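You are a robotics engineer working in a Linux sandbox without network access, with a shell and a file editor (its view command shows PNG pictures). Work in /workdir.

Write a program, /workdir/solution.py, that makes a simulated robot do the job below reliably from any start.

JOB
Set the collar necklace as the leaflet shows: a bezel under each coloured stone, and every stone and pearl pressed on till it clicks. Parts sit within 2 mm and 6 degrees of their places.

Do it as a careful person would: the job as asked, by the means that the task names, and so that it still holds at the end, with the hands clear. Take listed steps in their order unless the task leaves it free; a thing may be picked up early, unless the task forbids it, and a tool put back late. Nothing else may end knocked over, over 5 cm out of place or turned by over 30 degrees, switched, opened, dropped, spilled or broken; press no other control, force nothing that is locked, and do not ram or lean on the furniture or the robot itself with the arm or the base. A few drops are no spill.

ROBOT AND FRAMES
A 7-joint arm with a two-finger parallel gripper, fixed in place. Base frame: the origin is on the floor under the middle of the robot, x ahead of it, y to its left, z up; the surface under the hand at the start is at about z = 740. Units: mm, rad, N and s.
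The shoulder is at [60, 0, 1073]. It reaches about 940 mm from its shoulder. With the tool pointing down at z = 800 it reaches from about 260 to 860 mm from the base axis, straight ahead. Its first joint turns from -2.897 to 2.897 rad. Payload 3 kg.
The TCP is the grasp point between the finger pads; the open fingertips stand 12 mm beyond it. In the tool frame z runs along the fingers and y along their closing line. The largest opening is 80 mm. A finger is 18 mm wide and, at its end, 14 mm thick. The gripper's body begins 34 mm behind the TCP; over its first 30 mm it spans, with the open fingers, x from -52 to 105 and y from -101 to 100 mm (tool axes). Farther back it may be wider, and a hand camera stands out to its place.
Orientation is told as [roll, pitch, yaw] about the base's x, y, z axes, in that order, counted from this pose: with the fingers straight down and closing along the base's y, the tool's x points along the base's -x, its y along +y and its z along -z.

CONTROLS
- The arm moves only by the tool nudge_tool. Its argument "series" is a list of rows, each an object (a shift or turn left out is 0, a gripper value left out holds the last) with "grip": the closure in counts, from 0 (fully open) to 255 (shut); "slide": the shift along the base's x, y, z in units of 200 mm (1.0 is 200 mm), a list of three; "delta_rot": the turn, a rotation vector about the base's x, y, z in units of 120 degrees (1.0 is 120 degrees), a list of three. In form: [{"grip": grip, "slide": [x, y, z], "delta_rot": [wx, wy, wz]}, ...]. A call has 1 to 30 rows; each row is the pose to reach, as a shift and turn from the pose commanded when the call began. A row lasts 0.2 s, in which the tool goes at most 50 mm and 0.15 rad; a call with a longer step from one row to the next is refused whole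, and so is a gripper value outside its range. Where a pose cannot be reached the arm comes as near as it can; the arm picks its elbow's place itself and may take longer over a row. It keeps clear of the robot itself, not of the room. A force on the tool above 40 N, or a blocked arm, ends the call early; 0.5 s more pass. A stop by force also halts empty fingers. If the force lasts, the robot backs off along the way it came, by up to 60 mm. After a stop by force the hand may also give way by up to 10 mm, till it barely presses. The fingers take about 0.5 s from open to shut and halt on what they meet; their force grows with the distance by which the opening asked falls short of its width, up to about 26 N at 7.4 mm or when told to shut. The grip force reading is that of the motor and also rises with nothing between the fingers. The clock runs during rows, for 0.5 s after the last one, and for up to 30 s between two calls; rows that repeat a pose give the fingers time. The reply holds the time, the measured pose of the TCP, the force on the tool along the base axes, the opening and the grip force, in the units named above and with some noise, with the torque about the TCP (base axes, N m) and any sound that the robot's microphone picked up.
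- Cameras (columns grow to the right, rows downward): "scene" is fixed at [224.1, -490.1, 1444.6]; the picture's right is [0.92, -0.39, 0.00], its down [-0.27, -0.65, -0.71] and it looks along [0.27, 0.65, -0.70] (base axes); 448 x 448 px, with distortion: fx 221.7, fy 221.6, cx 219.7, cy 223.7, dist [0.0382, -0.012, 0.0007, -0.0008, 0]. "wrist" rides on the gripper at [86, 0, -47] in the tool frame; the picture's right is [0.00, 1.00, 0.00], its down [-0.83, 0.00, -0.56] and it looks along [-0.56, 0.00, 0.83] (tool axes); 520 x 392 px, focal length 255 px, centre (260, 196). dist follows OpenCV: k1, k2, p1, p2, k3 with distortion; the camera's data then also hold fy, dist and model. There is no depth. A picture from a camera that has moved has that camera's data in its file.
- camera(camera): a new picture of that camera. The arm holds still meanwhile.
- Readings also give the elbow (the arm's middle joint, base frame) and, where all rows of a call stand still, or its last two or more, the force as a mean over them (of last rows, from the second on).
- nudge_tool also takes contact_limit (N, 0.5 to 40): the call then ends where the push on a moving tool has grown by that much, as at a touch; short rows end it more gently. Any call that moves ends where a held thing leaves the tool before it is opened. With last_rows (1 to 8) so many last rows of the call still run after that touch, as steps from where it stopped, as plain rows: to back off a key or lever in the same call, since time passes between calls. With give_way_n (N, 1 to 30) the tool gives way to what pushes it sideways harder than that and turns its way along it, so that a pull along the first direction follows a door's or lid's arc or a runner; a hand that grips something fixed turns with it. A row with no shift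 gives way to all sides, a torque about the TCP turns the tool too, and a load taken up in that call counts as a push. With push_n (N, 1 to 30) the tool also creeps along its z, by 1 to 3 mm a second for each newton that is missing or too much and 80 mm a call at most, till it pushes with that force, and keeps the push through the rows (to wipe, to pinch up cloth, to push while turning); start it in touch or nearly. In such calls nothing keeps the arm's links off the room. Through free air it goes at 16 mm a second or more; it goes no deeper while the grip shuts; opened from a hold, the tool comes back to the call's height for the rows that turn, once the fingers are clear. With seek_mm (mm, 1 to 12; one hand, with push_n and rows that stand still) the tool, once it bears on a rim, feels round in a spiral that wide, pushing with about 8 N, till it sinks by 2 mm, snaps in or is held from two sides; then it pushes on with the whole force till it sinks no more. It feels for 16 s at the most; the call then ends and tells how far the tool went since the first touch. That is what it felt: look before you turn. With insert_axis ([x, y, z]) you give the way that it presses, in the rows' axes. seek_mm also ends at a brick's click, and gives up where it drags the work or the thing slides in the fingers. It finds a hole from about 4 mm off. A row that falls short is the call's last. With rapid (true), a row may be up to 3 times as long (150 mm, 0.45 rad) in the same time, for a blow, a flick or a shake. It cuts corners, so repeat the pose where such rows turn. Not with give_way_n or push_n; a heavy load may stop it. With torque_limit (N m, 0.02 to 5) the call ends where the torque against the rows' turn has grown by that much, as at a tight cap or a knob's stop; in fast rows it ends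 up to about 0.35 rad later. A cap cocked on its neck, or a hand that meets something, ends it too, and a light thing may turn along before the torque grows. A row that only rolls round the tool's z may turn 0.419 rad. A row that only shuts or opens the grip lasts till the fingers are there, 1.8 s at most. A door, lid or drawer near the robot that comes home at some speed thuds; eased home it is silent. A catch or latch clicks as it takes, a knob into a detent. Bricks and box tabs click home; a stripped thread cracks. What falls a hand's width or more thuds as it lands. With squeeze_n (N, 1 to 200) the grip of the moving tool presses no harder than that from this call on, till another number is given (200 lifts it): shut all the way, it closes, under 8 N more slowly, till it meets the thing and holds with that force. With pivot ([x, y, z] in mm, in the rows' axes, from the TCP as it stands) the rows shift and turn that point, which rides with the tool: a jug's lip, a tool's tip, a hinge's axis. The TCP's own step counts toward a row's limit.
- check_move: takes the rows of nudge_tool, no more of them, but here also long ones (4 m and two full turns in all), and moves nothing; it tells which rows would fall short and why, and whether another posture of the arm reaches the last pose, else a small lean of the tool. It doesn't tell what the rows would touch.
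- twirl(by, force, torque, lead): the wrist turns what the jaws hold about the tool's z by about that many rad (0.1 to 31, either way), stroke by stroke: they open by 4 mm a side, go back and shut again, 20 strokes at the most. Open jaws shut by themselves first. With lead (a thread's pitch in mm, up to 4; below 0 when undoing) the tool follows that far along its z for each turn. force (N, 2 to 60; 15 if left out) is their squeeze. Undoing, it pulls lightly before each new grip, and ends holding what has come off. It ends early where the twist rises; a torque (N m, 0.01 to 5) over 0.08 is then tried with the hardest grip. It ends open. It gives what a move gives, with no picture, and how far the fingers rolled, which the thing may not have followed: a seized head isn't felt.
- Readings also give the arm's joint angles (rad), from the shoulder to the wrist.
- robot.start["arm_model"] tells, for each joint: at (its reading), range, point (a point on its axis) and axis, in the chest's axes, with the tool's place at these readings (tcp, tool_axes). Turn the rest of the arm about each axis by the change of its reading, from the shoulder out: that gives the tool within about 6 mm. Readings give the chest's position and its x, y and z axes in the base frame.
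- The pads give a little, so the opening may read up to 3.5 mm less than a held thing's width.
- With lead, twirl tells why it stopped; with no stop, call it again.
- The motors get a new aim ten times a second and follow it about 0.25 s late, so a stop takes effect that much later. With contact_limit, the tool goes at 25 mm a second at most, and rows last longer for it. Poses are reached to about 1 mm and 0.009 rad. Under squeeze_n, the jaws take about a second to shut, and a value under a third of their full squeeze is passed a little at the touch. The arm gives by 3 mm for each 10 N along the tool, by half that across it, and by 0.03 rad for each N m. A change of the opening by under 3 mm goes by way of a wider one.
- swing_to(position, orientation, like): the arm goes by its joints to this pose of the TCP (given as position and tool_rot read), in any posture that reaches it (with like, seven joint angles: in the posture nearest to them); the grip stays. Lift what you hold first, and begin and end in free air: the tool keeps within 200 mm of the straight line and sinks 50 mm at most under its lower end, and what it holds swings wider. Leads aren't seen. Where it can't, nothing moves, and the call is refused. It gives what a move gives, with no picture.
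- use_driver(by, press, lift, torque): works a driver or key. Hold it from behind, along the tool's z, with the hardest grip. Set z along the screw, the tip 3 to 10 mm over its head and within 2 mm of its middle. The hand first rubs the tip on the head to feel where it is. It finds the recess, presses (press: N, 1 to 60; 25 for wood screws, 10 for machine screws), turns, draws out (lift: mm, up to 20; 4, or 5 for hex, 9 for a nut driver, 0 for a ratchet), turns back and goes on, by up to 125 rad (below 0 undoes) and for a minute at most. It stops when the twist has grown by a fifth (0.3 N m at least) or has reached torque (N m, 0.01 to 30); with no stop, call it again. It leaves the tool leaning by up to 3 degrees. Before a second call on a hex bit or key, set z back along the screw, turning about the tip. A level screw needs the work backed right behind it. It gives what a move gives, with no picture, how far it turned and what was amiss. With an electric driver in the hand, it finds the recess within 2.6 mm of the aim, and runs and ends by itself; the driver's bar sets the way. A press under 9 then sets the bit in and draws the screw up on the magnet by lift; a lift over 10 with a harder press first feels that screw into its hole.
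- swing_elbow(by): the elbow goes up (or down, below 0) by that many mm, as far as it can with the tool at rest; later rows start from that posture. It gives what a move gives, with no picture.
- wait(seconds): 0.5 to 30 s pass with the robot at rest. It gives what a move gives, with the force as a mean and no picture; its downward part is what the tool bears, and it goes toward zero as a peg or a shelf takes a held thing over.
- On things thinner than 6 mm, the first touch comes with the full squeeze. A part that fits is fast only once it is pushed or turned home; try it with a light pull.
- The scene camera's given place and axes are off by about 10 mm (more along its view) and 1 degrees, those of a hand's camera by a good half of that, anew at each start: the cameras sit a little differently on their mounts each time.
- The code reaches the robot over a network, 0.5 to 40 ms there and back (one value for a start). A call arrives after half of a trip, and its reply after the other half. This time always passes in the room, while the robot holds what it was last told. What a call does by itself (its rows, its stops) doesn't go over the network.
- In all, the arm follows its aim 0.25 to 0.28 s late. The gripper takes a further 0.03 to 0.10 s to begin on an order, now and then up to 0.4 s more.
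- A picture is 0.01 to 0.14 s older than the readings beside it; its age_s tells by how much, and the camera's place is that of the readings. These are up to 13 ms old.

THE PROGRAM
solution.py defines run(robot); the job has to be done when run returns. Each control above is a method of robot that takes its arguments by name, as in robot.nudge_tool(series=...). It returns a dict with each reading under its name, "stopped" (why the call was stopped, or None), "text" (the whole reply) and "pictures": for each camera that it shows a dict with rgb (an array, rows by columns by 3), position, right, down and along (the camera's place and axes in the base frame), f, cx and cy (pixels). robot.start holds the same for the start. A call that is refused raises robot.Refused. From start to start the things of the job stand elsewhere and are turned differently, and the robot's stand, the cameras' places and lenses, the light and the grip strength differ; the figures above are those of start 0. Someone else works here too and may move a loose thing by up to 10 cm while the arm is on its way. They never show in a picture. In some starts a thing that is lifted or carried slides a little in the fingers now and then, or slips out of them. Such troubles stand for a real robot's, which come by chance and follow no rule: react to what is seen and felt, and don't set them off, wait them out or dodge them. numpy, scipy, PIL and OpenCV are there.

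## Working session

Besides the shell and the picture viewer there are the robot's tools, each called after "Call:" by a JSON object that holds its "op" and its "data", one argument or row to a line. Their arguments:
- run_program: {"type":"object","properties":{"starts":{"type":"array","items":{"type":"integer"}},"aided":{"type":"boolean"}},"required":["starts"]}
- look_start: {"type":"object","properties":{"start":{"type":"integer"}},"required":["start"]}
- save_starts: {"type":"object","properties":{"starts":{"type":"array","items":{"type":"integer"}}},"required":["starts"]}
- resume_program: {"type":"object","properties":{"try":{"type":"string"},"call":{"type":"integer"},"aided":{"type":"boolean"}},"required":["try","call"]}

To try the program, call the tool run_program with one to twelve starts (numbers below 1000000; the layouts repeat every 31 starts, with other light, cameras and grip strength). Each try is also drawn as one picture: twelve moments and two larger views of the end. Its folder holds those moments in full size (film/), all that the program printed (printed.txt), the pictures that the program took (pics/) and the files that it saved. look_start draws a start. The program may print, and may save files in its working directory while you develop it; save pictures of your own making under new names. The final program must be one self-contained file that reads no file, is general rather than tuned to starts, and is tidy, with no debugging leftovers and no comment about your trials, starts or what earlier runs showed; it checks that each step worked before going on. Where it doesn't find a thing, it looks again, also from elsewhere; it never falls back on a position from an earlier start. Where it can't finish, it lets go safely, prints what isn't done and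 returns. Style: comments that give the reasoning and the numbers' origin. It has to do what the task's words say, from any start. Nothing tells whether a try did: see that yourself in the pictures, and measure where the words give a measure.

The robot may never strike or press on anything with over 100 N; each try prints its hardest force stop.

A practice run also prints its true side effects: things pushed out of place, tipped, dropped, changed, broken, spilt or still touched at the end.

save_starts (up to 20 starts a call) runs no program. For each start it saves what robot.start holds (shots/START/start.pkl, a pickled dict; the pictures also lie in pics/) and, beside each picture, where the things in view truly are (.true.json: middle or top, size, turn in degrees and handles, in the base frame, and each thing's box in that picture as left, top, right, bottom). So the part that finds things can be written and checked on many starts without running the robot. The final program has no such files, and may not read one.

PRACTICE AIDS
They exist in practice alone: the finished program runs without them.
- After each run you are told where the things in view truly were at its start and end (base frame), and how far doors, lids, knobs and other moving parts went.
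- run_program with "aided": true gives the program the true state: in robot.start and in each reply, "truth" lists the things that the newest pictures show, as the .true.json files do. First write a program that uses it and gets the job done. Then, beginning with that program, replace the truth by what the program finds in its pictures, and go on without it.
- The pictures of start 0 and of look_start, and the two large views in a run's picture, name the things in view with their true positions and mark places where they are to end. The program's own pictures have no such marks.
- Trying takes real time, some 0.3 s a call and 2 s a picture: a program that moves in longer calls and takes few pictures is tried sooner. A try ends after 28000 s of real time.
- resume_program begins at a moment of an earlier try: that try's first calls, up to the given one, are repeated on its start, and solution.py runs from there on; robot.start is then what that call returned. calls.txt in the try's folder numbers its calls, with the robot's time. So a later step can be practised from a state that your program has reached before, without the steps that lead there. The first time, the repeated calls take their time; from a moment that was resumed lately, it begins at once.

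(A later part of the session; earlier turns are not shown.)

```bash
cd /workdir; cat dev/build.sh; ls runs | tail -15; for d in runs/023_*; do echo $d $(grep -c REFUSED $d/log.txt) $(grep -c SHORT $d/log.txt); done
```

```text
#!/bin/bash
cd /workdir
if [ "$1" = final ]; then cat src/*.py > solution.py; else cat src/*.py dev/trace.py $2 > solution.py; fi
python3 -m py_compile solution.py && rm -rf __pycache__ && wc -l solution.py
021_start93
022_start104
022_start93
023_start101
023_start105
023_start108
023_start124
023_start125
023_start127
023_start129
023_start131
023_start133
023_start136
023_start138
023_start94
runs/023_start101 0 0
runs/023_start105 0 0
runs/023_start108 0 0
runs/023_start124 0 0
runs/023_start125 0 0
runs/023_start127 0 0
runs/023_start129 0 0
runs/023_start131 0 0
runs/023_start133 0 0
runs/023_start136 0 0
runs/023_start138 0 0
runs/023_start94 0 0
```

```bash
cd /workdir; dev/build.sh final; wc solution.py; awk 'length>119' solution.py | head; sed -n 1,420p solution.py
```

```text
1752 solution.py
 1752 11955 92233 solution.py
"""Sets the collar necklace: seven bezels, a coloured stone on each, and four pearls, in the leaflet's order.

1. The collar is found, and its eleven bare studs serve to calibrate the hand camera on its mount.
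2. The bench is surveyed. The leaflet, the bead boards and the parts go into a height map, against which
   every grasp and every route is checked.
3. Each part is looked at again from close by, where a model of its outline gives its place and tilt. It is
   taken along its axis; one that lies too far over is first stood up on a free spot.
4. Over the stud one more picture checks the collar's place. A stone or pearl is pressed till it clicks; a
   bezel is laid on, and a picture checks that it lies flat.
5. A part that slips, has been moved or doesn't go on is looked for, and its step is tried again.

Lengths are in mm and angles in rad, unless a name or a comment says degrees.
"""
from functools import cached_property

import cv2
import numpy as np
from scipy import ndimage
from scipy.optimize import least_squares
from scipy.spatial.transform import Rotation

UP = np.array([0.0, 0.0, 1.0])
DEG = np.pi / 180


# ---------------------------------------------------------------------------------------------
# Geometry
# ---------------------------------------------------------------------------------------------

def wrap(angle):
    return (angle + np.pi) % (2 * np.pi) - np.pi


def unit(vectors):
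    return vectors / np.maximum(np.linalg.norm(vectors, axis=-1, keepdims=True), 1e-9)


def heading(angle):
    """The level unit vector(s) at this angle from the base's x."""
    angle = np.asarray(angle, float)
    return np.stack([np.cos(angle), np.sin(angle), np.zeros_like(angle)], -1)


def grid(*axes):
    """Every combination of the axes' values, one to a row."""
    return np.stack(np.meshgrid(*axes, indexing="ij"), -1).reshape(-1, len(axes))


def read(image, pixels):
    """The image at a 2-d array of pixels; 0 outside it. OpenCV takes 32766 rows at most."""
    pixels = pixels.astype(np.float32)
    return np.concatenate([cv2.remap(image, pixels[k:k + 30000], None, cv2.INTER_LINEAR)
                           for k in range(0, len(pixels), 30000)])


def tool_axes(yaw, lean):
    """The tool's x, y, z as columns. The hand camera looks toward yaw; a lean above 0 swings
    the fingertips that way too, about the closing line."""
    yaw, lean = np.broadcast_arrays(np.asarray(yaw, float), np.asarray(lean, float))
    y = heading(yaw + np.pi / 2)
    z = heading(yaw) * np.sin(lean)[..., None] - UP * np.cos(lean)[..., None]
    return np.stack([np.cross(y, z), y, z], -1)


class Frame:
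    """A level frame on the bench: u points away from the person at work, v to their left."""

    def __init__(self, x, y, z, yaw):
        self.origin, self.yaw = np.array([x, y, z], float), float(yaw)
        self.axes = np.column_stack([heading(yaw), heading(yaw + np.pi / 2), UP])

    def to_base(self, local):
        return self.origin + np.asarray(local, float) @ self.axes.T

    def to_local(self, points):
        return (np.asarray(points, float) - self.origin) @ self.axes


# Corners of a finger in the tool's axes, y counted outward from its pad. It is 18 by 14 mm at its
# end, 12 mm beyond the TCP, and thickens toward the gripper's body, 34 mm behind the TCP.
TIP = 12.0
FINGER = np.array([(x * wide, y * thick, z) for wide, thick, z in ((9, 14, TIP), (9, 16, -6), (11, 28, -34))
                   for x in (-1, 1) for y in (0, 1)], float)


def both_fingers(points, opening):
    return [(points + [0, opening / 2, 0]) * [1, side, 1] for side in (-1, 1)]


class View:
    """A picture with its camera. mount is the camera's error on its mount: a shift (mm) and a
    rotation vector, both in the camera's own axes. hand is (TCP, tool axes, opening)."""

    def __init__(self, picture, mount=np.zeros(6), hand=None):
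        self.hand = hand
        self.rgb = np.ascontiguousarray(picture["rgb"])
        left, _, right = np.linalg.svd(np.column_stack([picture[k] for k in ("right", "down", "along")]))
        self.given = np.array(picture["position"], float), left @ right
        self.focal = np.array([picture["f"], picture.get("fy", picture["f"])])
        self.centre = np.array([picture["cx"], picture["cy"]])
        self.radial = picture.get("dist", [0.0, 0.0])[:2]
        self.set_mount(mount)

    def set_mount(self, mount):
        position, axes = self.given
        self.eye = position + axes @ mount[:3]
        self.axes = axes @ Rotation.from_rotvec(mount[3:6]).as_matrix()

    def project(self, points):
        """Pixels of base-frame points; what is behind the camera lands far outside."""
        seen = (points - self.eye) @ self.axes
        flat = np.clip(seen[..., :2] / np.maximum(seen[..., 2:], 1e-3), -2, 2)
        if self.radial[0]:
            r2 = (flat ** 2).sum(-1, keepdims=True)
            flat = flat * (1 + self.radial[0] * r2 + self.radial[1] * r2 ** 2)
        return flat * self.focal + self.centre

    def scale(self, point):
        """Pixels to a mm at that point."""
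        return self.focal[0] / max((point - self.eye) @ self.axes[:, 2], 1.0)

    def shows(self, pixels, border=0):
        rows, columns = self.rgb.shape[:2]
        x, y = pixels[..., 0], pixels[..., 1]
        return (x >= border) & (x <= columns - 1 - border) & (y >= border) & (y <= rows - 1 - border)

    def unhidden(self, margin=4):
        """1 where the picture shows the room, 0 on the fingers and that many pixels round them."""
        mask = np.ones(self.rgb.shape[:2], np.float32)
        if self.hand:
            position, axes, opening = self.hand
            for finger in both_fingers(FINGER, opening):
                cv2.fillConvexPoly(mask, cv2.convexHull(self.project(position + finger @ axes.T).astype(np.int32)), 0)
        return cv2.erode(mask, np.ones((2 * margin + 1,) * 2, np.uint8))

    def sample(self, image, points):
        """The image at a 2-d array of base-frame points; 0 outside the picture."""
        return read(image, self.project(points))

    def sees(self, point, radius):
        """Is a disc of that radius round the point in the picture and clear of the fingers?"""
        return self.sample(self.room, point + radius * heading([np.arange(8) * np.pi / 4])).min() > 0.99

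    @cached_property
    def room(self):
        return self.unhidden(2)

    @cached_property
    def edges(self):
        """The direction of each pixel's colour edge as (cos, sin) of twice its angle. Its length is near 1
        on the crest of any sharp edge, in shadow or in light, and small on grain and on soft shadows."""
        rgb = cv2.GaussianBlur(self.rgb.astype(np.float32), (0, 0), 0.7)
        gx, gy = (cv2.Scharr(rgb, -1, dx, 1 - dx, scale=1 / 32) for dx in (1, 0))
        doubled = np.dstack([(gx * gx - gy * gy).mean(2), 2 * (gx * gy).mean(2)])
        strength = np.sqrt(np.linalg.norm(doubled, axis=2)) + 1e-6
        crest = cv2.dilate(strength, np.ones((5, 5), np.uint8))
        faint = 0.02 * (cv2.blur(rgb.mean(2), (7, 7)) + 30)
        edges = doubled / (strength * (crest + faint))[..., None]
        return (edges - 0.7 * cv2.GaussianBlur(edges, (0, 0), 2.0)) * (1.6 * self.room)[..., None]

    def log_grey(self):
        """In logarithms a shadow only adds a constant; the offset keeps the grain in the dark small."""
        return np.log(self.rgb.astype(np.float32).mean(2) + 12)


# ---------------------------------------------------------------------------------------------
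# The collar
# ---------------------------------------------------------------------------------------------

# Measured in overhead pictures. The collar's frame has its origin in the middle of the neck ring,
# at the height of the bench top. Angles count from the collar's front (-u) toward +v.
BENCH_Z = 740.0
BLOCK_BOX = (-143, 70, -130, 130)
BLOCK_TOP, PLATE_TOP, STUD_MIDDLE, STUD_TOP = 24.0, 26.0, 28.8, 34.5
RING_RADIUS = 64
PLATE_EDGE = [(0, 133), (20, 133), (40, 133), (60, 132), (70, 130), (75, 124), (80, 114), (85, 98), (90, 66)]
STUD_PLACES = [(111.7, 21.5 * k) for k in range(-3, 4)] + [(79.8, a) for a in (-53.7, -17.0, 17.0, 53.7)]


def on_collar(radius, degrees, height=0.0):
    return np.array([-radius * np.cos(degrees * DEG), radius * np.sin(degrees * DEG), height])


STUDS = np.array([on_collar(radius, degrees, STUD_MIDDLE) for radius, degrees in STUD_PLACES])


def collar_template(yaw, cell, half):
    """The dark crescent on its pale block from above (rows along x, columns along y), and its mask."""
    def draw(image, local, value):
        corners = Frame(0, 0, 0, yaw).to_base(local)[:, 1::-1] / cell + half
        cv2.fillPoly(image, [np.round(corners * 16).astype(np.int32)], value, shift=4)

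    mask = np.zeros((2 * half + 1,) * 2, np.float32)
    u0, u1, v0, v1 = BLOCK_BOX
    draw(mask, [(u0, v0, 0), (u1, v0, 0), (u1, v1, 0), (u0, v1, 0)], 1.0)
    image = np.ones_like(mask)
    outline = [on_collar(r, -a) for a, r in PLATE_EDGE[::-1]] + [on_collar(r, a) for a, r in PLATE_EDGE]
    draw(image, outline + [on_collar(RING_RADIUS, a) for a in range(90, -91, -15)], 0.0)
    return cv2.GaussianBlur(image, (0, 0), 0.7), mask


def match_collar(view):
    """The likeliest place of the collar in one picture, within the arm's reach: (correlation, Frame)."""
    cell, half = 8.0, 25
    xs, ys = np.arange(-300, 1100, cell), np.arange(-1050, 1050, cell)
    plane = grid(xs, ys, [BENCH_Z + PLATE_TOP]).reshape(len(xs), len(ys), 3)
    grey = cv2.GaussianBlur(view.log_grey(), (0, 0), 0.8)
    shown = np.floor(view.sample(view.unhidden(15), plane) + 0.01)
    top = view.sample(grey - grey.mean(), plane) * shown
    reach = np.hypot(plane[..., 0], plane[..., 1])
    best = 0.0, None
    for yaw in np.arange(-120, 121, 7.5) * DEG:
        pattern, mask = collar_template(yaw, cell, half)

        def total(image, kernel):
            return cv2.filter2D(image, -1, kernel * mask, borderType=cv2.BORDER_CONSTANT)

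        # Correlation over the shown cells alone, so that a collar cut by the picture's edge counts.
        n = np.maximum(total(shown, 1), 1)
        a, b = total(top, 1) / n, total(shown, pattern) / n
        spread = (total(top * top, 1) / n - a * a + 0.01) * (total(shown, pattern ** 2) / n - b * b + 0.01)
        score = (total(top, pattern) / n - a * b) / np.sqrt(np.maximum(spread, 1e-6)) * np.sqrt(n / mask.sum())
        # The collar's front is toward the robot's side of the bench.
        facing = plane[..., :2] @ heading(yaw)[:2] > 0.3 * reach
        score[~facing | (reach < 300) | (reach > 950)] = 0
        i, j = np.unravel_index(score.argmax(), score.shape)
        if score[i, j] > best[0]:
            best = float(score[i, j]), Frame(xs[i], ys[j], BENCH_Z, yaw)
    return best


def goldness(view):
    """High on yellow metal, about 0 on the blue plate and in its white glare."""
    rgb = cv2.GaussianBlur(view.rgb.astype(np.float32), (0, 0), 0.7)
    return (rgb[..., :2].mean(2) - rgb[..., 2]) / (rgb.mean(2) + 25)


def match_studs(view, guess, degrees):
    """Slides the stud pattern round a rough guess and turns it by up to so many degrees: (how gold the
    mean stud is, Frame). The height is searched too; it stands in for the camera's error along its view."""
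    cell, half = 2.0, 110
    steps = np.arange(-half, half + 1) * cell
    ring = np.zeros((11, 11), np.uint8)
    cv2.circle(ring, (5, 5), 4, 1)
    gold, best = goldness(view), (0.0, guess)
    for lift in range(-21, 22, 7):
        plane = grid(steps, steps, [STUD_MIDDLE + lift]).reshape(len(steps), len(steps), 3)
        top = cv2.GaussianBlur(view.sample(gold, guess.to_base(plane)), (0, 0), 0.8)
        # A stud is golder than everything 8 mm from it, which the rim and the ring are not.
        spots = cv2.dilate(top - cv2.dilate(top, ring), np.ones((2, 2), np.uint8))
        for turn in np.arange(-degrees, degrees + 1, 1.5) * DEG:
            cells = np.round(Frame(0, 0, 0, turn).to_base(STUDS)[:, :2] / cell).astype(int) + half
            stack = np.array([spots[i - 25:i + 26, j - 25:j + 26] for i, j in cells])
            score = np.clip(stack, 0, 0.3).mean(0)
            i, j = np.unravel_index(score.argmax(), score.shape)
            if score[i, j] > best[0]:
                origin = guess.to_base([(i - 25.5) * cell, (j - 25.5) * cell, lift])
                best = float(score[i, j]), Frame(*origin, guess.yaw + turn)
    return best


def find_studs(view, collar, slack, among=range(len(STUDS))):
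    """{stud: pixel of its middle} for the bare studs seen within slack mm of where they should be."""
    gold, found = goldness(view), {}
    for stud in among:
        point = collar.to_base(STUDS[stud])
        pixel, scale = view.project(point), view.scale(point)
        half = int((7 + slack) * scale) + 2
        if not view.shows(pixel, half + 1):
            continue
        x, y = np.round(pixel).astype(int)
        patch = gold[y - half:y + half + 1, x - half:x + half + 1]
        plate, metal = np.percentile(patch, 25), np.sort(patch, axis=None)[-int(15 * scale ** 2) - 1]
        if metal - plate < 0.25:
            continue
        fine = cv2.resize(patch, None, fx=4, fy=4, interpolation=cv2.INTER_CUBIC)
        blobs = ndimage.binary_fill_holes(fine > plate + 0.45 * (metal - plate)).astype(np.uint8)
        _, _, stats, middles = cv2.connectedComponentsWithStats(blobs)
        for (left, top, width, height, area), middle in zip(stats[1:], middles[1:]):
            whole = min(left, top) > 0 and max(left + width, top + height) < len(fine)
            # A stud's outline (a 9.5 mm flange and its post) covers about 80 square mm.
            if whole and 50 < area / (4 * scale) ** 2 < 125:
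                found[stud] = np.array([x, y]) - half + (middle + 0.5) / 4 - 0.5
    return found


def adjust(sightings, collar, mount):
    """The camera's mount and the collar's frame that best explain all [(view, studs found)]:
    (mount, collar, median error in pixels)."""
    def errors(x):
        frame, rows = Frame(*x[6:]), []
        for view, found in sightings:
            view.set_mount(x[:6])
            rows += [view.project(frame.to_base(STUDS[stud])) - pixel for stud, pixel in found.items()]
        # The stated tolerances and bench height keep the first, still ambiguous, views in bounds.
        return np.concatenate(rows + [x[:3] / 25, x[3:6] / 0.04, [(x[8] - BENCH_Z) / 0.4]])

    fit = least_squares(errors, np.r_[mount, collar.origin, collar.yaw], loss="soft_l1", f_scale=0.4,
                        x_scale=[1, 1, 1, 0.005, 0.005, 0.005, 1, 1, 1, 0.01])
    return fit.x[:6], Frame(*fit.x[6:]), float(np.median(np.abs(errors(fit.x)[:-7])))


# ---------------------------------------------------------------------------------------------
# The bead boards, the leaflet, and what the hand must keep clear of
# ---------------------------------------------------------------------------------------------

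BOARD_HALF, BOARD_TOP = 105.0, 6.0
# The leaflet is an A3 sheet leaning back on a stand; its frame is at the middle of its lower edge.
SHEET_HALF, SHEET_LENGTH, SHEET_LEAN, STAND_DEPTH = 210.0, 306.0, 30 * DEG, 195.0
# On the sheet, as (to the left, up): the middles of its eight drawn collars, and its ruled lines.
DRAWN_COLLARS = [(150, 180), (50, 180), (-50, 180), (-148, 180), (150, 47), (50, 47), (-50, 60), (-150, 52)]
RULED_UP, RULED_ACROSS = (-201, -100.7, 0, 100.7, 201), (10, 141.5)
# The bench's front edge, and how far the hand may go to either side: a wall and a basket stand beyond.
FRONT_EDGE, WORK_HALF_WIDTH = -196, 630


def contrast(views, collar, places, dark, pale, limit=0.5):
    """How much darker the points `dark` are than their partners in `pale`, for a thing standing at
    each of the places (u, v, turn) in the collar's frame. A pair counts up to limit; hidden, as 0."""
    u, v = heading(collar.yaw + places[:, 2:]), heading(collar.yaw + places[:, 2:] + np.pi / 2)
    origins = collar.to_base(places * [1, 1, 0])[:, None]
    points = [(origins + u * p[:, :1] + v * p[:, 1:2] + UP * p[:, 2:]).astype(np.float32) for p in (dark, pale)]
    total = 0
    for view in views:
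        image = np.dstack([cv2.GaussianBlur(view.log_grey(), (0, 0), 0.8), view.unhidden()])
        a, b = (view.sample(image, p) for p in points)
        total = total + (np.clip(b[..., 0] - a[..., 0], -limit, limit) * (a[..., 1] * b[..., 1] > 0.99)).mean(1)
    return total / len(views)


def best_place(score, middle, rounds):
    """A grid search over (u, v, turn); each round is (half range, step) in mm and in degrees."""
    for half, step, half_turn, step_turn in rounds:
        shifts = np.arange(-half, half + 0.01, step)
        places = middle + grid(shifts, shifts, np.arange(-half_turn, half_turn + 0.01, step_turn) * DEG)
        scores = score(places, step)
        middle = places[scores.argmax()]
    return middle, float(scores.max())


def find_leaflet(views, collar):
    """(Frame, contrast) of the leaflet behind the collar: roughly by its dark drawings, then by its lines."""
    def on_sheet(points):
        w, s = np.reshape(points, (-1, 2)).T
        return np.column_stack([s * np.sin(SHEET_LEAN), w, s * np.cos(SHEET_LEAN)])

    def scorer(dark, pale, limit=0.5):
        return lambda places, _: contrast(views, collar, places, on_sheet(dark), on_sheet(pale), limit)

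    drawn = np.array(DRAWN_COLLARS)[:, None]
    place, score = best_place(scorer(drawn + [(-30, 5), (-12, -7), (12, -7), (30, 5)],
                                     drawn + [(-10, 24), (-25, -28), (25, -28), (10, 24)]),
                              np.array([220.0, 0, 0]), [(200, 12.5, 35, 5), (15, 3, 6, 1)])
    upright, level = grid(RULED_UP, [20, 100, 155, 228]), grid(np.arange(-175, 176, 50), RULED_ACROSS)
    lines = np.vstack([upright, upright, level, level])
    beside = np.vstack([upright - [4, 0], upright + [4, 0], level - [0, 4], level + [0, 4]])
    place, _ = best_place(scorer(lines, beside, 0.06), place, [(18, 1.5, 6, 0.5)])
    return Frame(*collar.to_base(place * [1, 1, 0]), collar.yaw + place[2]), score


def find_board(views, collar, side):
    """(Frame, contrast) of the dark square to that side (1 left, -1 right) of the setting block."""
    def square_outline(half):
        along = np.linspace(-90, 90, 6)
        return np.array([(*p, BOARD_TOP) for t in along for s in (-half, half) for p in ((s, t), (t, s))])

    def score(places, step):
        # The dark felt ends 1 mm short of the board's edge. Across so few mm a soft shadow changes little.
        gap = max(step, 0.6)
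        return contrast(views, collar, places, square_outline(BOARD_HALF - 1 - gap),
                        square_outline(BOARD_HALF - 1 + gap), 0.3)

    # The search runs outward from where a board would touch the block.
    place, found = best_place(score, np.array([-30.0, 310.0 * side, 0]),
                              [(90, 4, 12, 2), (4, 1, 2, 0.5), (1, 0.25, 0.5, 0.25)])
    return Frame(*collar.to_base(place * [1, 1, 0]), collar.yaw + place[2]), found


def spread(xs, ys, zs):
    return grid(np.linspace(*xs), np.linspace(*ys), zs)


# The hand's underside in the tool's axes, too dense for a pearl to pass between: the gripper's body,
# the camera on its stalk, and both again higher up with the wrist, for the leaflet that stands tall.
HAND_BODY = np.vstack([spread((-52, 52, 7), (-101, 101, 15), [-34]), spread((70, 105, 3), (-45, 45, 7), [-34]),
                       spread((-52, 105, 5), (-101, 101, 7), [-100]), spread((-70, 70, 4), (-70, 70, 4), [-200])])


class HeightMap:
    """The height of whatever stands on the bench, in cells of 1 mm in the collar's frame."""
    LOW = np.array([-350, -750])

    def __init__(self, collar):
        self.collar = collar
        self.heights = np.zeros((900, 1500), np.float32)
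        self.widened = {}

    def cells(self, points):
        cells = np.round(self.collar.to_local(points)[..., :2] - self.LOW).astype(int)
        return np.clip(cells, 0, np.array(self.heights.shape) - 1)

    def add(self, points, top):
        """Raises the convex hull of the points (base frame) to that height over the bench."""
        cells = self.cells(points)
        low, high = cells.min(0), cells.max(0) + 1
        window = self.heights[low[0]:high[0], low[1]:high[1]]
        hull = cv2.convexHull((cells - low)[:, ::-1].astype(np.int32))
        np.maximum(window, cv2.fillConvexPoly(np.zeros_like(window), hull, float(top)), out=window)
        self.widened = {}

    def add_box(self, frame, u0, u1, v0, v1, top):
        self.add(frame.to_base(grid([u0, u1], [v0, v1], [0])), top)

    def add_disc(self, middle, radius, top):
        self.add(middle + radius * heading(np.arange(0, 360, 22.5) * DEG), top)

    def with_parts(self, parts):
        other = HeightMap(self.collar)
        other.heights = self.heights.copy()
        for part in parts:
```

```bash
cd /workdir; sed -n 420,860p solution.py
```

```text
        for part in parts:
            other.add(part.rims(), part.centre[2] + part.shape.extent(part.axis[2]) - self.collar.origin[2])
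        return other

    def under(self, points, margin=0):
        """The z (base frame) of what lies under the points, with everything taken that many mm wider
        on all sides (or narrower, below 0)."""
        if margin not in self.widened:
            disc = cv2.getStructuringElement(cv2.MORPH_ELLIPSE, (2 * abs(margin) + 1,) * 2)
            self.widened[margin] = (cv2.dilate if margin > 0 else cv2.erode)(self.heights, disc)
        cells = self.cells(points)
        return self.widened[margin][cells[..., 0], cells[..., 1]] + self.collar.origin[2]

    def clearance(self, positions, axes, points, margin):
        """The least height of these tool points over the map, for each pose."""
        placed = positions[..., None, :] + points @ np.swapaxes(axes, -1, -2)
        return (placed[..., 2] - self.under(placed, margin)).min(-1)

    def in_sight(self, eyes, target):
        """For each eye: does nothing stand between it and the target?"""
        rays = target + unit(eyes - target)[..., None, :] * np.arange(12, 150, 4)[:, None]
        return (rays[..., 2] > self.under(rays)).all(-1)


def fixed_things(collar, boards, leaflet):
    """The map without the parts."""
    things = HeightMap(collar)
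    for board in boards:
        things.add_box(board, -BOARD_HALF, BOARD_HALF, -BOARD_HALF, BOARD_HALF, BOARD_TOP)
    things.add_box(collar, -145, 74, -135, 135, BLOCK_TOP)
    outline = [on_collar(r, -a) for a, r in PLATE_EDGE[::-1]] + [on_collar(r, a) for a, r in PLATE_EDGE]
    things.add(collar.to_base(outline), PLATE_TOP)
    for angle in range(0, 360, 3):
        things.add_disc(collar.to_base(on_collar(RING_RADIUS, angle)), 2.5, PLATE_TOP + 2)
    # The block's wooden stops, beside the collar and behind it.
    for box in ((-50, -23, 124, 136), (-50, -23, -136, -124), (59, 72, -46, 46)):
        things.add_box(collar, *box, 32)
    for stud in collar.to_base(STUDS):
        things.add_disc(stud, 4.8, PLATE_TOP + 2)
        things.add_disc(stud, 2.6, STUD_TOP)
    # The leaflet as a ramp, taken 4 mm too large for the error of its fit.
    for up in np.arange(0, SHEET_LENGTH, 6):
        things.add_box(leaflet, up * np.sin(SHEET_LEAN) - 4, STAND_DEPTH, -SHEET_HALF - 4, SHEET_HALF + 4,
                       (up + 6) * np.cos(SHEET_LEAN))
    for side in (-1, 1):
        things.add_box(collar, -350, 550, side * WORK_HALF_WIDTH, side * 750, 600)
    return things


# ---------------------------------------------------------------------------------------------
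# The parts and how they are seen
# ---------------------------------------------------------------------------------------------

class Shape:
    """A cylinder with a dome that begins at its shoulder, and circles (radius, height, side) that show
    on its top (side 1) or its underside (side -1). Heights count from its underside; grip is that of
    the fingertips when it is set."""

    def __init__(self, radius, shoulder, height, grip, circles=()):
        self.radius, self.shoulder, self.height, self.grip, self.circles = radius, shoulder, height, grip, circles
        self.is_bezel = shoulder == height

    def extent(self, cosine):
        """How far it reaches from its centre in a direction whose angle with its axis has that cosine."""
        sine = np.sqrt(np.maximum(1 - cosine ** 2, 0))
        rim = self.radius * sine + np.where(cosine > 0, self.shoulder - self.height / 2, -self.height / 2) * cosine
        return np.maximum(rim, self.height / 2 * cosine)


# Sizes as measured in close pictures. The fingertips stay 2 mm over the plate, or 3 mm over the bezel's rim.
BEZEL = Shape(13.5, 6.9, 6.9, 2.0, [(10.8, 5.6, 1), (5.0, 2.3, 1), (5.0, 0.0, -1)])
LARGE_BEZEL = Shape(16.5, 6.9, 6.9, 2.0, [(13.7, 5.8, 1), (5.0, 2.4, 1), (5.0, 0.0, -1)])
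STONE, LARGE_STONE, PEARL = Shape(9.8, 13.7, 17.0, 7.3), Shape(12.7, 14.3, 18.0, 7.3), Shape(7.35, 10.4, 13.0, 3.0)
# Each kind's shape and tint (see tint_of). A lamp's colour cast shifts a tint by about 0.05.
KINDS = {"large gold bezel": (LARGE_BEZEL, (0.40, 0.055)), "gold bezel": (BEZEL, (0.40, 0.055)),
         "silver bezel": (BEZEL, (0.07, 0.005)), "red stone": (LARGE_STONE, (0.42, -0.21)),
         "teal stone": (STONE, (-0.16, 0.15)), "orange stone": (STONE, (0.46, -0.03)),
         "purple stone": (STONE, (-0.03, -0.19)), "pearl": (PEARL, (0.09, 0.005))}


def cone(axis, degrees, count):
    """That many directions, at that angle all round the axis."""
    first = unit(np.cross(axis, [0.8, 0.6, 0.01]))
    around = heading(np.arange(count) * 2 * np.pi / count)[:, :2] @ np.array([first, np.cross(axis, first)])
    return axis * np.cos(degrees * DEG) + around * np.sin(degrees * DEG)


def square(half, step):
    return grid(*[np.arange(-half, half + 0.01, step)] * 2, [0.0])


class Part:
    """foot is the point under its centre, at the height of its lowest point."""

    def __init__(self, kind, foot, axis=UP, score=0.0):
        self.kind, self.shape, self.foot, self.axis, self.score = kind, KINDS[kind][0], foot, axis, score
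        self.centre = foot + self.shape.extent(-axis[2]) * UP
        self.tilt = np.arccos(np.clip(axis[2], -1, 1))

    def ring(self, radius, height):
        return self.centre + (height - self.shape.height / 2) * self.axis + radius * cone(self.axis, 90, 16)

    def covers(self, centre):
        """Is that too near for another part's centre?"""
        return np.hypot(*(centre - self.centre)[:2]) < self.shape.radius + 6

    def is_edge_on(self, eye):
        """Is it a bezel that shows little of its circles from there?"""
        return self.shape.is_bezel and abs(unit(eye - self.centre) @ self.axis) < 0.45

    def shows_in(self, view, slack=0.6):
        """The score of its outline in that one view, which may be so many mm out."""
        return edge_scores(self.shape, view, self.centre[None], self.axis[None], square(slack, 0.3)).max()

    def colour_error(self, views):
        face = np.vstack([self.ring(r * self.shape.radius, 0.7 * self.shape.shoulder) for r in (0.5, 0.7)])
        return off_colour(self.kind, tint_of(views, face))

    def rims(self):
        return np.vstack([self.ring(self.shape.radius, height) for height in (0, self.shape.shoulder)])


def outline(shape, centres, axes, eye, count):
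    """Where the part shows edges from that eye, for each pose: points, and the stretch of edge that
    each stands for as a vector (0 where it is hidden). It is worked out with x toward the eye."""
    toward = eye - centres
    rise = (toward * axes).sum(1, keepdims=True)
    front = unit(toward - rise * axes + 1e-6)
    level = np.maximum((toward * front).sum(1, keepdims=True), 1e-3)
    radius, dome = shape.radius, shape.height - shape.shoulder + 1e-6
    # The line of sight grazes the wall at x = wall, and the dome (a paraboloid) at x = brow.
    wall = np.minimum(radius ** 2 / level, radius)
    brow = np.clip(-rise * radius ** 2 / (2 * dome * level), -radius, radius)
    angles = (np.arange(count) + 0.5) * 2 * np.pi / count
    cos, sin, n = np.cos(angles), np.sin(angles), count // 8

    def circle(r, height, weight):
        arc = weight * r * 2 * np.pi / count
        return r * cos, r * sin, height, -sin * arc, cos * arc, 0

    # A crease inside the silhouette is fainter than the silhouette, and counts half.
    near = radius * cos > wall
    pieces = [circle(radius, shape.shoulder, np.where(near, np.where(brow > wall, 1, 0.5), radius * cos > brow)),
              circle(radius, 0, np.where(near, np.where(rise > 0, 1, 0.5), rise < 0))]
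    pieces += [circle(r, height, np.clip(4 * side * rise / np.hypot(rise, level) - 0.6, 0, 1))
               for r, height, side in shape.circles]
    pieces.append((wall, np.sqrt(radius ** 2 - wall ** 2) * np.repeat([-1, 1], n),
                   np.tile(np.arange(n) + 0.5, 2) * shape.shoulder / n, 0, 0, shape.shoulder / n))
    step = np.sqrt(radius ** 2 - brow ** 2) / n
    y = (np.arange(-n, n) + 0.5) * step
    pieces.append((brow, y, shape.height - dome * (brow ** 2 + y ** 2) / radius ** 2,
                   0, step, -2 * dome * y * step / radius ** 2))
    local = np.concatenate([np.stack(np.broadcast_arrays(*piece, rise)[:6], -1) for piece in pieces], 1)
    frames = np.stack([front, np.cross(axes, front), axes], 1)
    return (centres - axes * shape.height / 2)[:, None] + local[..., :3] @ frames, local[..., 3:] @ frames


def edge_scores(shape, view, centres, axes, shifts, count=24):
    """For each pose (rows) and each small shift of it (columns): how much of the picture's edges the
    outline explains, in circumferences of the part. Where an edge is under 0.15, it counts against."""
    points, runs = outline(shape, centres, axes, view.eye, count)
    shown = np.abs(runs).sum((0, 2)) > 1e-3
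    points, runs = points[:, shown], runs[:, shown]
    pixels = view.project(points)
    x, y = np.moveaxis(view.project(points + runs * 0.1) - pixels, -1, 0)
    middle = centres.mean(0)
    length, whole = np.hypot(x, y) + 1e-9, 0.1 * 2 * np.pi * shape.radius * view.scale(middle)
    weights = np.stack([y * y - x * x, -2 * x * y], -1) / (length * whole)[..., None]
    slides = (view.project(middle + shifts) - view.project(middle)).astype(np.float32)
    places = pixels.astype(np.float32)[:, None] + slides[:, None]
    edges = read(view.edges, places.reshape(-1, pixels.shape[1], 2)).reshape(len(axes), len(shifts), -1)
    found = (edges @ weights.reshape(len(axes), -1, 1).astype(np.float32))[..., 0]
    return found - 0.15 * length.sum(1, keepdims=True) / whole


def best_parts(kind, views, foot, axes, shifts, keep=1, count=24):
    """The best shift for each of the best few axes. Upright is by far the commonest way to lie, and
    a bezel on its head the rarest, so a tilt must earn its keep."""
    shape = KINDS[kind][0]
    centres = foot + shape.extent(-axes[:, 2:]) * UP
    scores = np.mean([edge_scores(shape, view, centres, axes, shifts, count) for view in views], 0)
    scores -= np.interp(axes[:, 2:], [-1, -0.5, -0.1, 0, 0.1, 0.99, 1],
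                        [0.15 if shape.is_bezel else 0.05, 0.07, 0.07, 0.02, 0.07, 0.03, 0])
    return [Part(kind, foot + shifts[scores[k].argmax()], axes[k], float(scores[k].max()))
            for k in np.argsort(-scores.max(1))[:keep]]


def refined(part, views, *rounds, rises=(0,)):
    """Climbs to the nearest best pose; each round is a step in mm and one in degrees. rises are the
    steps in height that are tried."""
    for step, turn in rounds:
        axes = np.vstack([part.axis, cone(part.axis, turn, 6), cone(part.axis, 2 * turn, 12)])
        if part.tilt < 12 * DEG:
            axes = np.vstack([UP, axes])
        elif abs(part.axis[2]) < 0.2:
            axes = np.vstack([unit(axes[:7] * [1, 1, 0]), axes])
        part, = best_parts(part.kind, views, part.foot, axes, step * grid(range(-3, 4), range(-3, 4), rises))
    return part


def socket_shows(part, views):
    """Above 0 where the underside of a stone faces the camera and its socket is dark, as it must be;
    below 0 where it is not. This tells the two ends apart, whose outlines are much alike."""
    if part.shape.is_bezel:
        return 0.0
    facing = np.array([np.clip(-2.5 * unit(view.eye - part.centre) @ part.axis - 0.75, 0, 1) for view in views])
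    rings = np.array([part.ring(1.2, 0), part.ring(5.3, 0)])
    hole, face = np.array([np.median(view.sample(view.rgb, rings).max(2), 1) for view in views]).T
    # A socket is about half as bright as the face round it.
    return facing @ np.clip(0.7 - hole / (face + 1), -0.15, 0.15) / max(facing.sum(), 1)


def unlikely_rest(part, ground):
    """A penalty for a pose that cuts into the ground, floats over it, or is tilted with no edge to lean on."""
    rims = part.rims()
    # Edges are known to 3 mm.
    low, high = ground.under(rims, -3), ground.under(rims, 3)
    leans = 6 * DEG < part.tilt < 75 * DEG or 105 * DEG < part.tilt < 160 * DEG
    return (0.3 * ((low - rims[:, 2]).max() > 2) + 0.15 * (part.foot[2] - high.max() > 2)
            + 0.15 * (leans and high.max() - part.foot[2] < 1.5))


def fit_part(kind, views, guess, doubt, ground):
    """The best resting pose within doubt mm of the guess: upright, with one side on an edge, on its
    side or on its head. On or against the block it may be propped at any tilt and height; two views
    tell which."""
    is_bezel = KINDS[kind][0].is_bezel
    heights, cells = np.unique(ground.under(guess + square(16, 2)), return_counts=True)
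    propped = heights.max() > ground.collar.origin[2] + BLOCK_TOP - 1
    tilts = [(12, 6), (24, 12), (180, 1)] + ([] if is_bezel else [(90, 24)])
    if propped:
        tilts += [(38, 14), (53, 18), (68, 20), (82, 22), (112, 20), (135, 16), (160, 10)]
    tilted, starts = np.vstack([cone(UP, *tilt) for tilt in tilts]), []
    for z in heights[np.argsort(-cells)[:2]]:
        for axes, keep in ((UP[None], 1), (tilted, 3)):
            starts += best_parts(kind, views, np.r_[guess[:2], z], axes, square(doubt, 0.8), keep, 16)

    def judged(part, *rounds):
        part = refined(part, views, *rounds, rises=(-3, 0, 3) if propped and len(views) > 1 else (0,))
        part.score += socket_shows(part, views) - unlikely_rest(part, ground)
        return part

    best = max((judged(part, (0.4, 4)) for part in starts), key=lambda part: part.score)
    ends = [best] if is_bezel else [best, judged(Part(kind, best.foot, -best.axis), (0.6, 5))]
    return max((judged(part, (0.25, 2.5), (0.12, 1.2)) for part in ends), key=lambda part: part.score)


def tint_of(views, points):
    """(red against blue, green against both) at the points. Glare only pales a colour, so the view
    with the strongest one counts."""
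    tints = []
    for view in views:
        rgb = view.sample(view.rgb, points[None])[0] + 4.0
        r, g, b = np.median(rgb / rgb.sum(1, keepdims=True), 0)
        tints.append(np.array([r - b, (2 * g - r - b) / np.sqrt(3)]))
    return max(tints, key=lambda tint: np.hypot(tint[0] - 0.07, tint[1]))


def off_colour(kind, tint):
    """A penalty that is 0 within the spread of that kind's tint, and 0.3 at the next kind's."""
    return max(0.0, 2 * np.hypot(*(tint - KINDS[kind][1]) * [1, 2]) - 0.2)


def too_dull(part, views):
    """A penalty for a pearl that is no brighter than its surroundings: a board's corner, or a bezel's hole."""
    ratios = []
    for view in views:
        round_sight = cone(unit(view.eye - part.centre), 90, 16)
        shades = view.sample(view.rgb, part.centre + np.array([4 * round_sight, 14 * round_sight])).mean(2)
        inside, outside = np.percentile(shades, 70, axis=1)
        ratios.append(inside / (outside + 1))
    return np.clip(1.0 - max(ratios), 0, 0.4)


def lopsided(part, views):
    """A penalty for a part with no edge in one quarter of its outline: the straight edges and corners
    of the block too easily make up the rest of a pearl, or of a bezel seen edge on."""
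    weakest = []
    for view in views:
        points, runs = (a[0] for a in outline(part.shape, part.centre[None], part.axis[None], view.eye, 48))
        pixels = view.project(points)
        x, y = (view.project(points + runs * 0.1) - pixels).T
        length, edges = np.hypot(x, y) + 1e-9, read(view.edges, pixels[None])[0]
        found = (edges[:, 0] * (y * y - x * x) - edges[:, 1] * 2 * x * y) / length
        quarters = heading(np.arange(0, 360, 15) * DEG)[:, :2] @ unit(pixels - view.project(part.centre)).T > 0.707
        weakest.append((quarters @ found / (quarters @ length + 1e-9)).min())
    return 2 * max(0.28 - max(weakest), 0)


def identify(views, guess, doubt, ground):
    """The part that best explains what the views show at the guess (a centre)."""
    tint = tint_of(views, guess + np.vstack([r * cone(UP, 90, 12) for r in (6.5, 8)]))
    parts = [fit_part(kind, views, guess, doubt, ground)
             for kind in sorted(KINDS, key=lambda kind: off_colour(kind, tint))[:3]]
    for part in parts:
        part.score -= part.colour_error(views)
        if part.shape is PEARL:
            part.score -= too_dull(part, views)
        if part.shape is PEARL or part.shape.is_bezel and part.tilt > 30 * DEG:
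            part.score -= lopsided(part, views)
    return max(parts, key=lambda part: part.score * np.sqrt(part.shape.radius))


def views_of(views, ground, point, radius):
    """The three nearest views that show the point and so many mm round it."""
    views = [view for view in views if view.sees(point, radius) and ground.in_sight(view.eye, point + 4 * UP)]
    return sorted(views, key=lambda view: np.linalg.norm(view.eye - point))[:3]


def tiles_at(ground, middles, highest):
    """Tiles, 32 mm square, round the middles: one on each level of the ground that fills a tenth of the
    square and is no higher than that over the bench."""
    tiles = []
    for middle in middles[ground.collar.to_local(middles)[:, 0] > FRONT_EDGE - 16]:
        levels, cells = np.unique(ground.under(middle + square(16, 4) @ ground.collar.axes.T), return_counts=True)
        tiles += [np.r_[middle[:2], z] for z in levels[(cells > 8) & (levels < ground.collar.origin[2] + highest)]]
    return tiles


def likely_places(views, ground, tiles):
    """Centres in the tiles where a view shows something like an upright part, the likeliest first.
    The outline is worked out once for each tile and slid over it."""
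    rows = []
    for tile in tiles:
        for view in views_of(views, ground, tile + 6 * UP, 0)[:2]:
            # An edge's crest is about 1.5 pixels wide.
            shifts = square(16, np.clip(1.5 / view.scale(tile), 0.8, 2)) @ ground.collar.axes.T
            shifts = shifts[ground.under(tile + shifts, -3) < tile[2] + 8]
            for shape in (BEZEL, LARGE_BEZEL, STONE, LARGE_STONE, PEARL):
                centre = tile + UP * shape.height / 2
                scores = edge_scores(shape, view, centre[None], UP[None], shifts, 16)[0]
                rows += [(scores[k], *(centre + shifts[k])) for k in np.argsort(-scores)[:30] if scores[k] > 0.13]
    places = []
    for _, *centre in sorted(rows, reverse=True):
        if all(np.hypot(*(centre - other)[:2]) > 16 for other in places):
            places.append(np.array(centre))
    return places


def find_parts(views, ground, tiles):
    """All the parts in the tiles. Real ones score 0.25 to 1.2; shadows and corners, mostly under 0.2."""
    found = []
    for place in likely_places(views, ground, tiles):
        near = views_of(views, ground, place, 12)
        if near and not any(part.covers(place) for part in found if part.score > 0.4):
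            found.append(identify(near, place, 6, ground))
    return [part for part in found if part.score > 0.18]


def distinct(found):
    """Of finds that overlap, the one that explains the most edge."""
    parts = []
    for part in sorted(found, key=lambda part: -part.score * np.sqrt(part.shape.radius)):
        if not any(other.covers(part.centre) for other in parts):
            parts.append(part)
    return parts


# What shows of a bare stud, each with the height of its underside over the bench.
FLANGE, POST = (Shape(4.3, 1.0, 1.0, 0), PLATE_TOP + 1.2), (Shape(2.1, 5.4, 6.7, 0), PLATE_TOP + 2)


def fit_collar(view, collar, landmarks, half, step, turns):
    """(score, Frame) where the landmarks, as [(shape, centre in the collar's frame)], best fit the view."""
    shifts, best = square(half, step), (0.0, collar)
    seen = [(shape, centre) for shape, centre in landmarks if view.sees(collar.to_base(centre), shape.radius)]
    for turn in turns if seen else ():
        turned = Frame(*collar.origin, collar.yaw + turn)
        scores = np.mean([edge_scores(shape, view, turned.to_base(centre)[None], UP[None], shifts)[0]
                          for shape, centre in seen], 0)
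        if scores.max() > best[0]:
            best = float(scores.max()), Frame(*(collar.origin + shifts[scores.argmax()]), turned.yaw)
    return best


# ---------------------------------------------------------------------------------------------
# The arm
# ---------------------------------------------------------------------------------------------

# The hand camera's stated place in the tool's axes, and the angle of its view to the fingers.
CAMERA_AT = np.array([86.0, 0.0, -47.0])
CAMERA_SLANT = 34.2 * DEG
# Just inside the limits of nudge_tool: 50 mm and 0.15 rad a row, 30 rows a call.
ROW_SHIFT, ROW_TURN, CALL_ROWS = 48.0, 0.144, 30


class Pose:
    """yaw and lean are those of tool_axes. Only a stop leaves the hand with a roll, about its heading."""

    def __init__(self, position, yaw, lean=0.0, roll=0.0):
        self.position, self.yaw, self.lean = np.array(position, float), float(yaw), float(lean)
        self.angles = np.array([yaw, lean, roll])
        self.axes = Rotation.from_rotvec(roll * heading(yaw)).as_matrix() @ tool_axes(yaw, lean)

    def shifted(self, shift):
        return Pose(self.position + shift, *self.angles)

    def at_height(self, z):
        return self.shifted((z - self.position[2]) * UP)

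    def steps_to(self, goal, step=ROW_SHIFT):
        """Evenly spaced poses up to the goal, each within one row's limits of the one before."""
        shift, turn = goal.position - self.position, goal.angles - self.angles
        n = int(np.ceil(max(np.linalg.norm(shift) / step, np.linalg.norm(turn) / ROW_TURN, 1e-6)))
        return [Pose(self.position + shift * t, *(self.angles + turn * t)) for t in np.arange(1, n + 1) / n]


def camera_pose(target, distance, slant, yaw, lean=0.0):
    """The pose whose camera sees the target from that distance, along a ray slanting toward yaw."""
    eye = target - distance * tool_axes(yaw, slant)[:, 2]
    return Pose(eye - tool_axes(yaw, lean) @ CAMERA_AT, yaw, lean)


class Arm:
    """Rows count from the commanded pose, which no reading tells, so it is tracked here."""

    def __init__(self, robot):
        self.robot, self.reading = robot, robot.start
        self.mount = np.zeros(6)
        self.counts, self.clicks = 0, 0
        self.aim = self.measured(robot.start["tool_rot"][2])
        joints = robot.start["arm_model"]["point"]
        self.shoulder = np.array(robot.start["chest position"]) + joints[0]

    @property
    def position(self):
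        return np.array(self.reading["position"], float)

    @property
    def axes(self):
        return Rotation.from_euler("xyz", self.reading["tool_rot"]).as_matrix() @ tool_axes(0, 0)

    @property
    def opening(self):
        return self.reading["grip_width"]

    def measured(self, near_yaw):
        """The measured pose, with its yaw counted within half a turn of that one."""
        yaw, roll, pitch = Rotation.from_euler("xyz", self.reading["tool_rot"]).as_euler("ZXY")
        return Pose(self.position, near_yaw + wrap(yaw - near_yaw), -pitch, roll)
```

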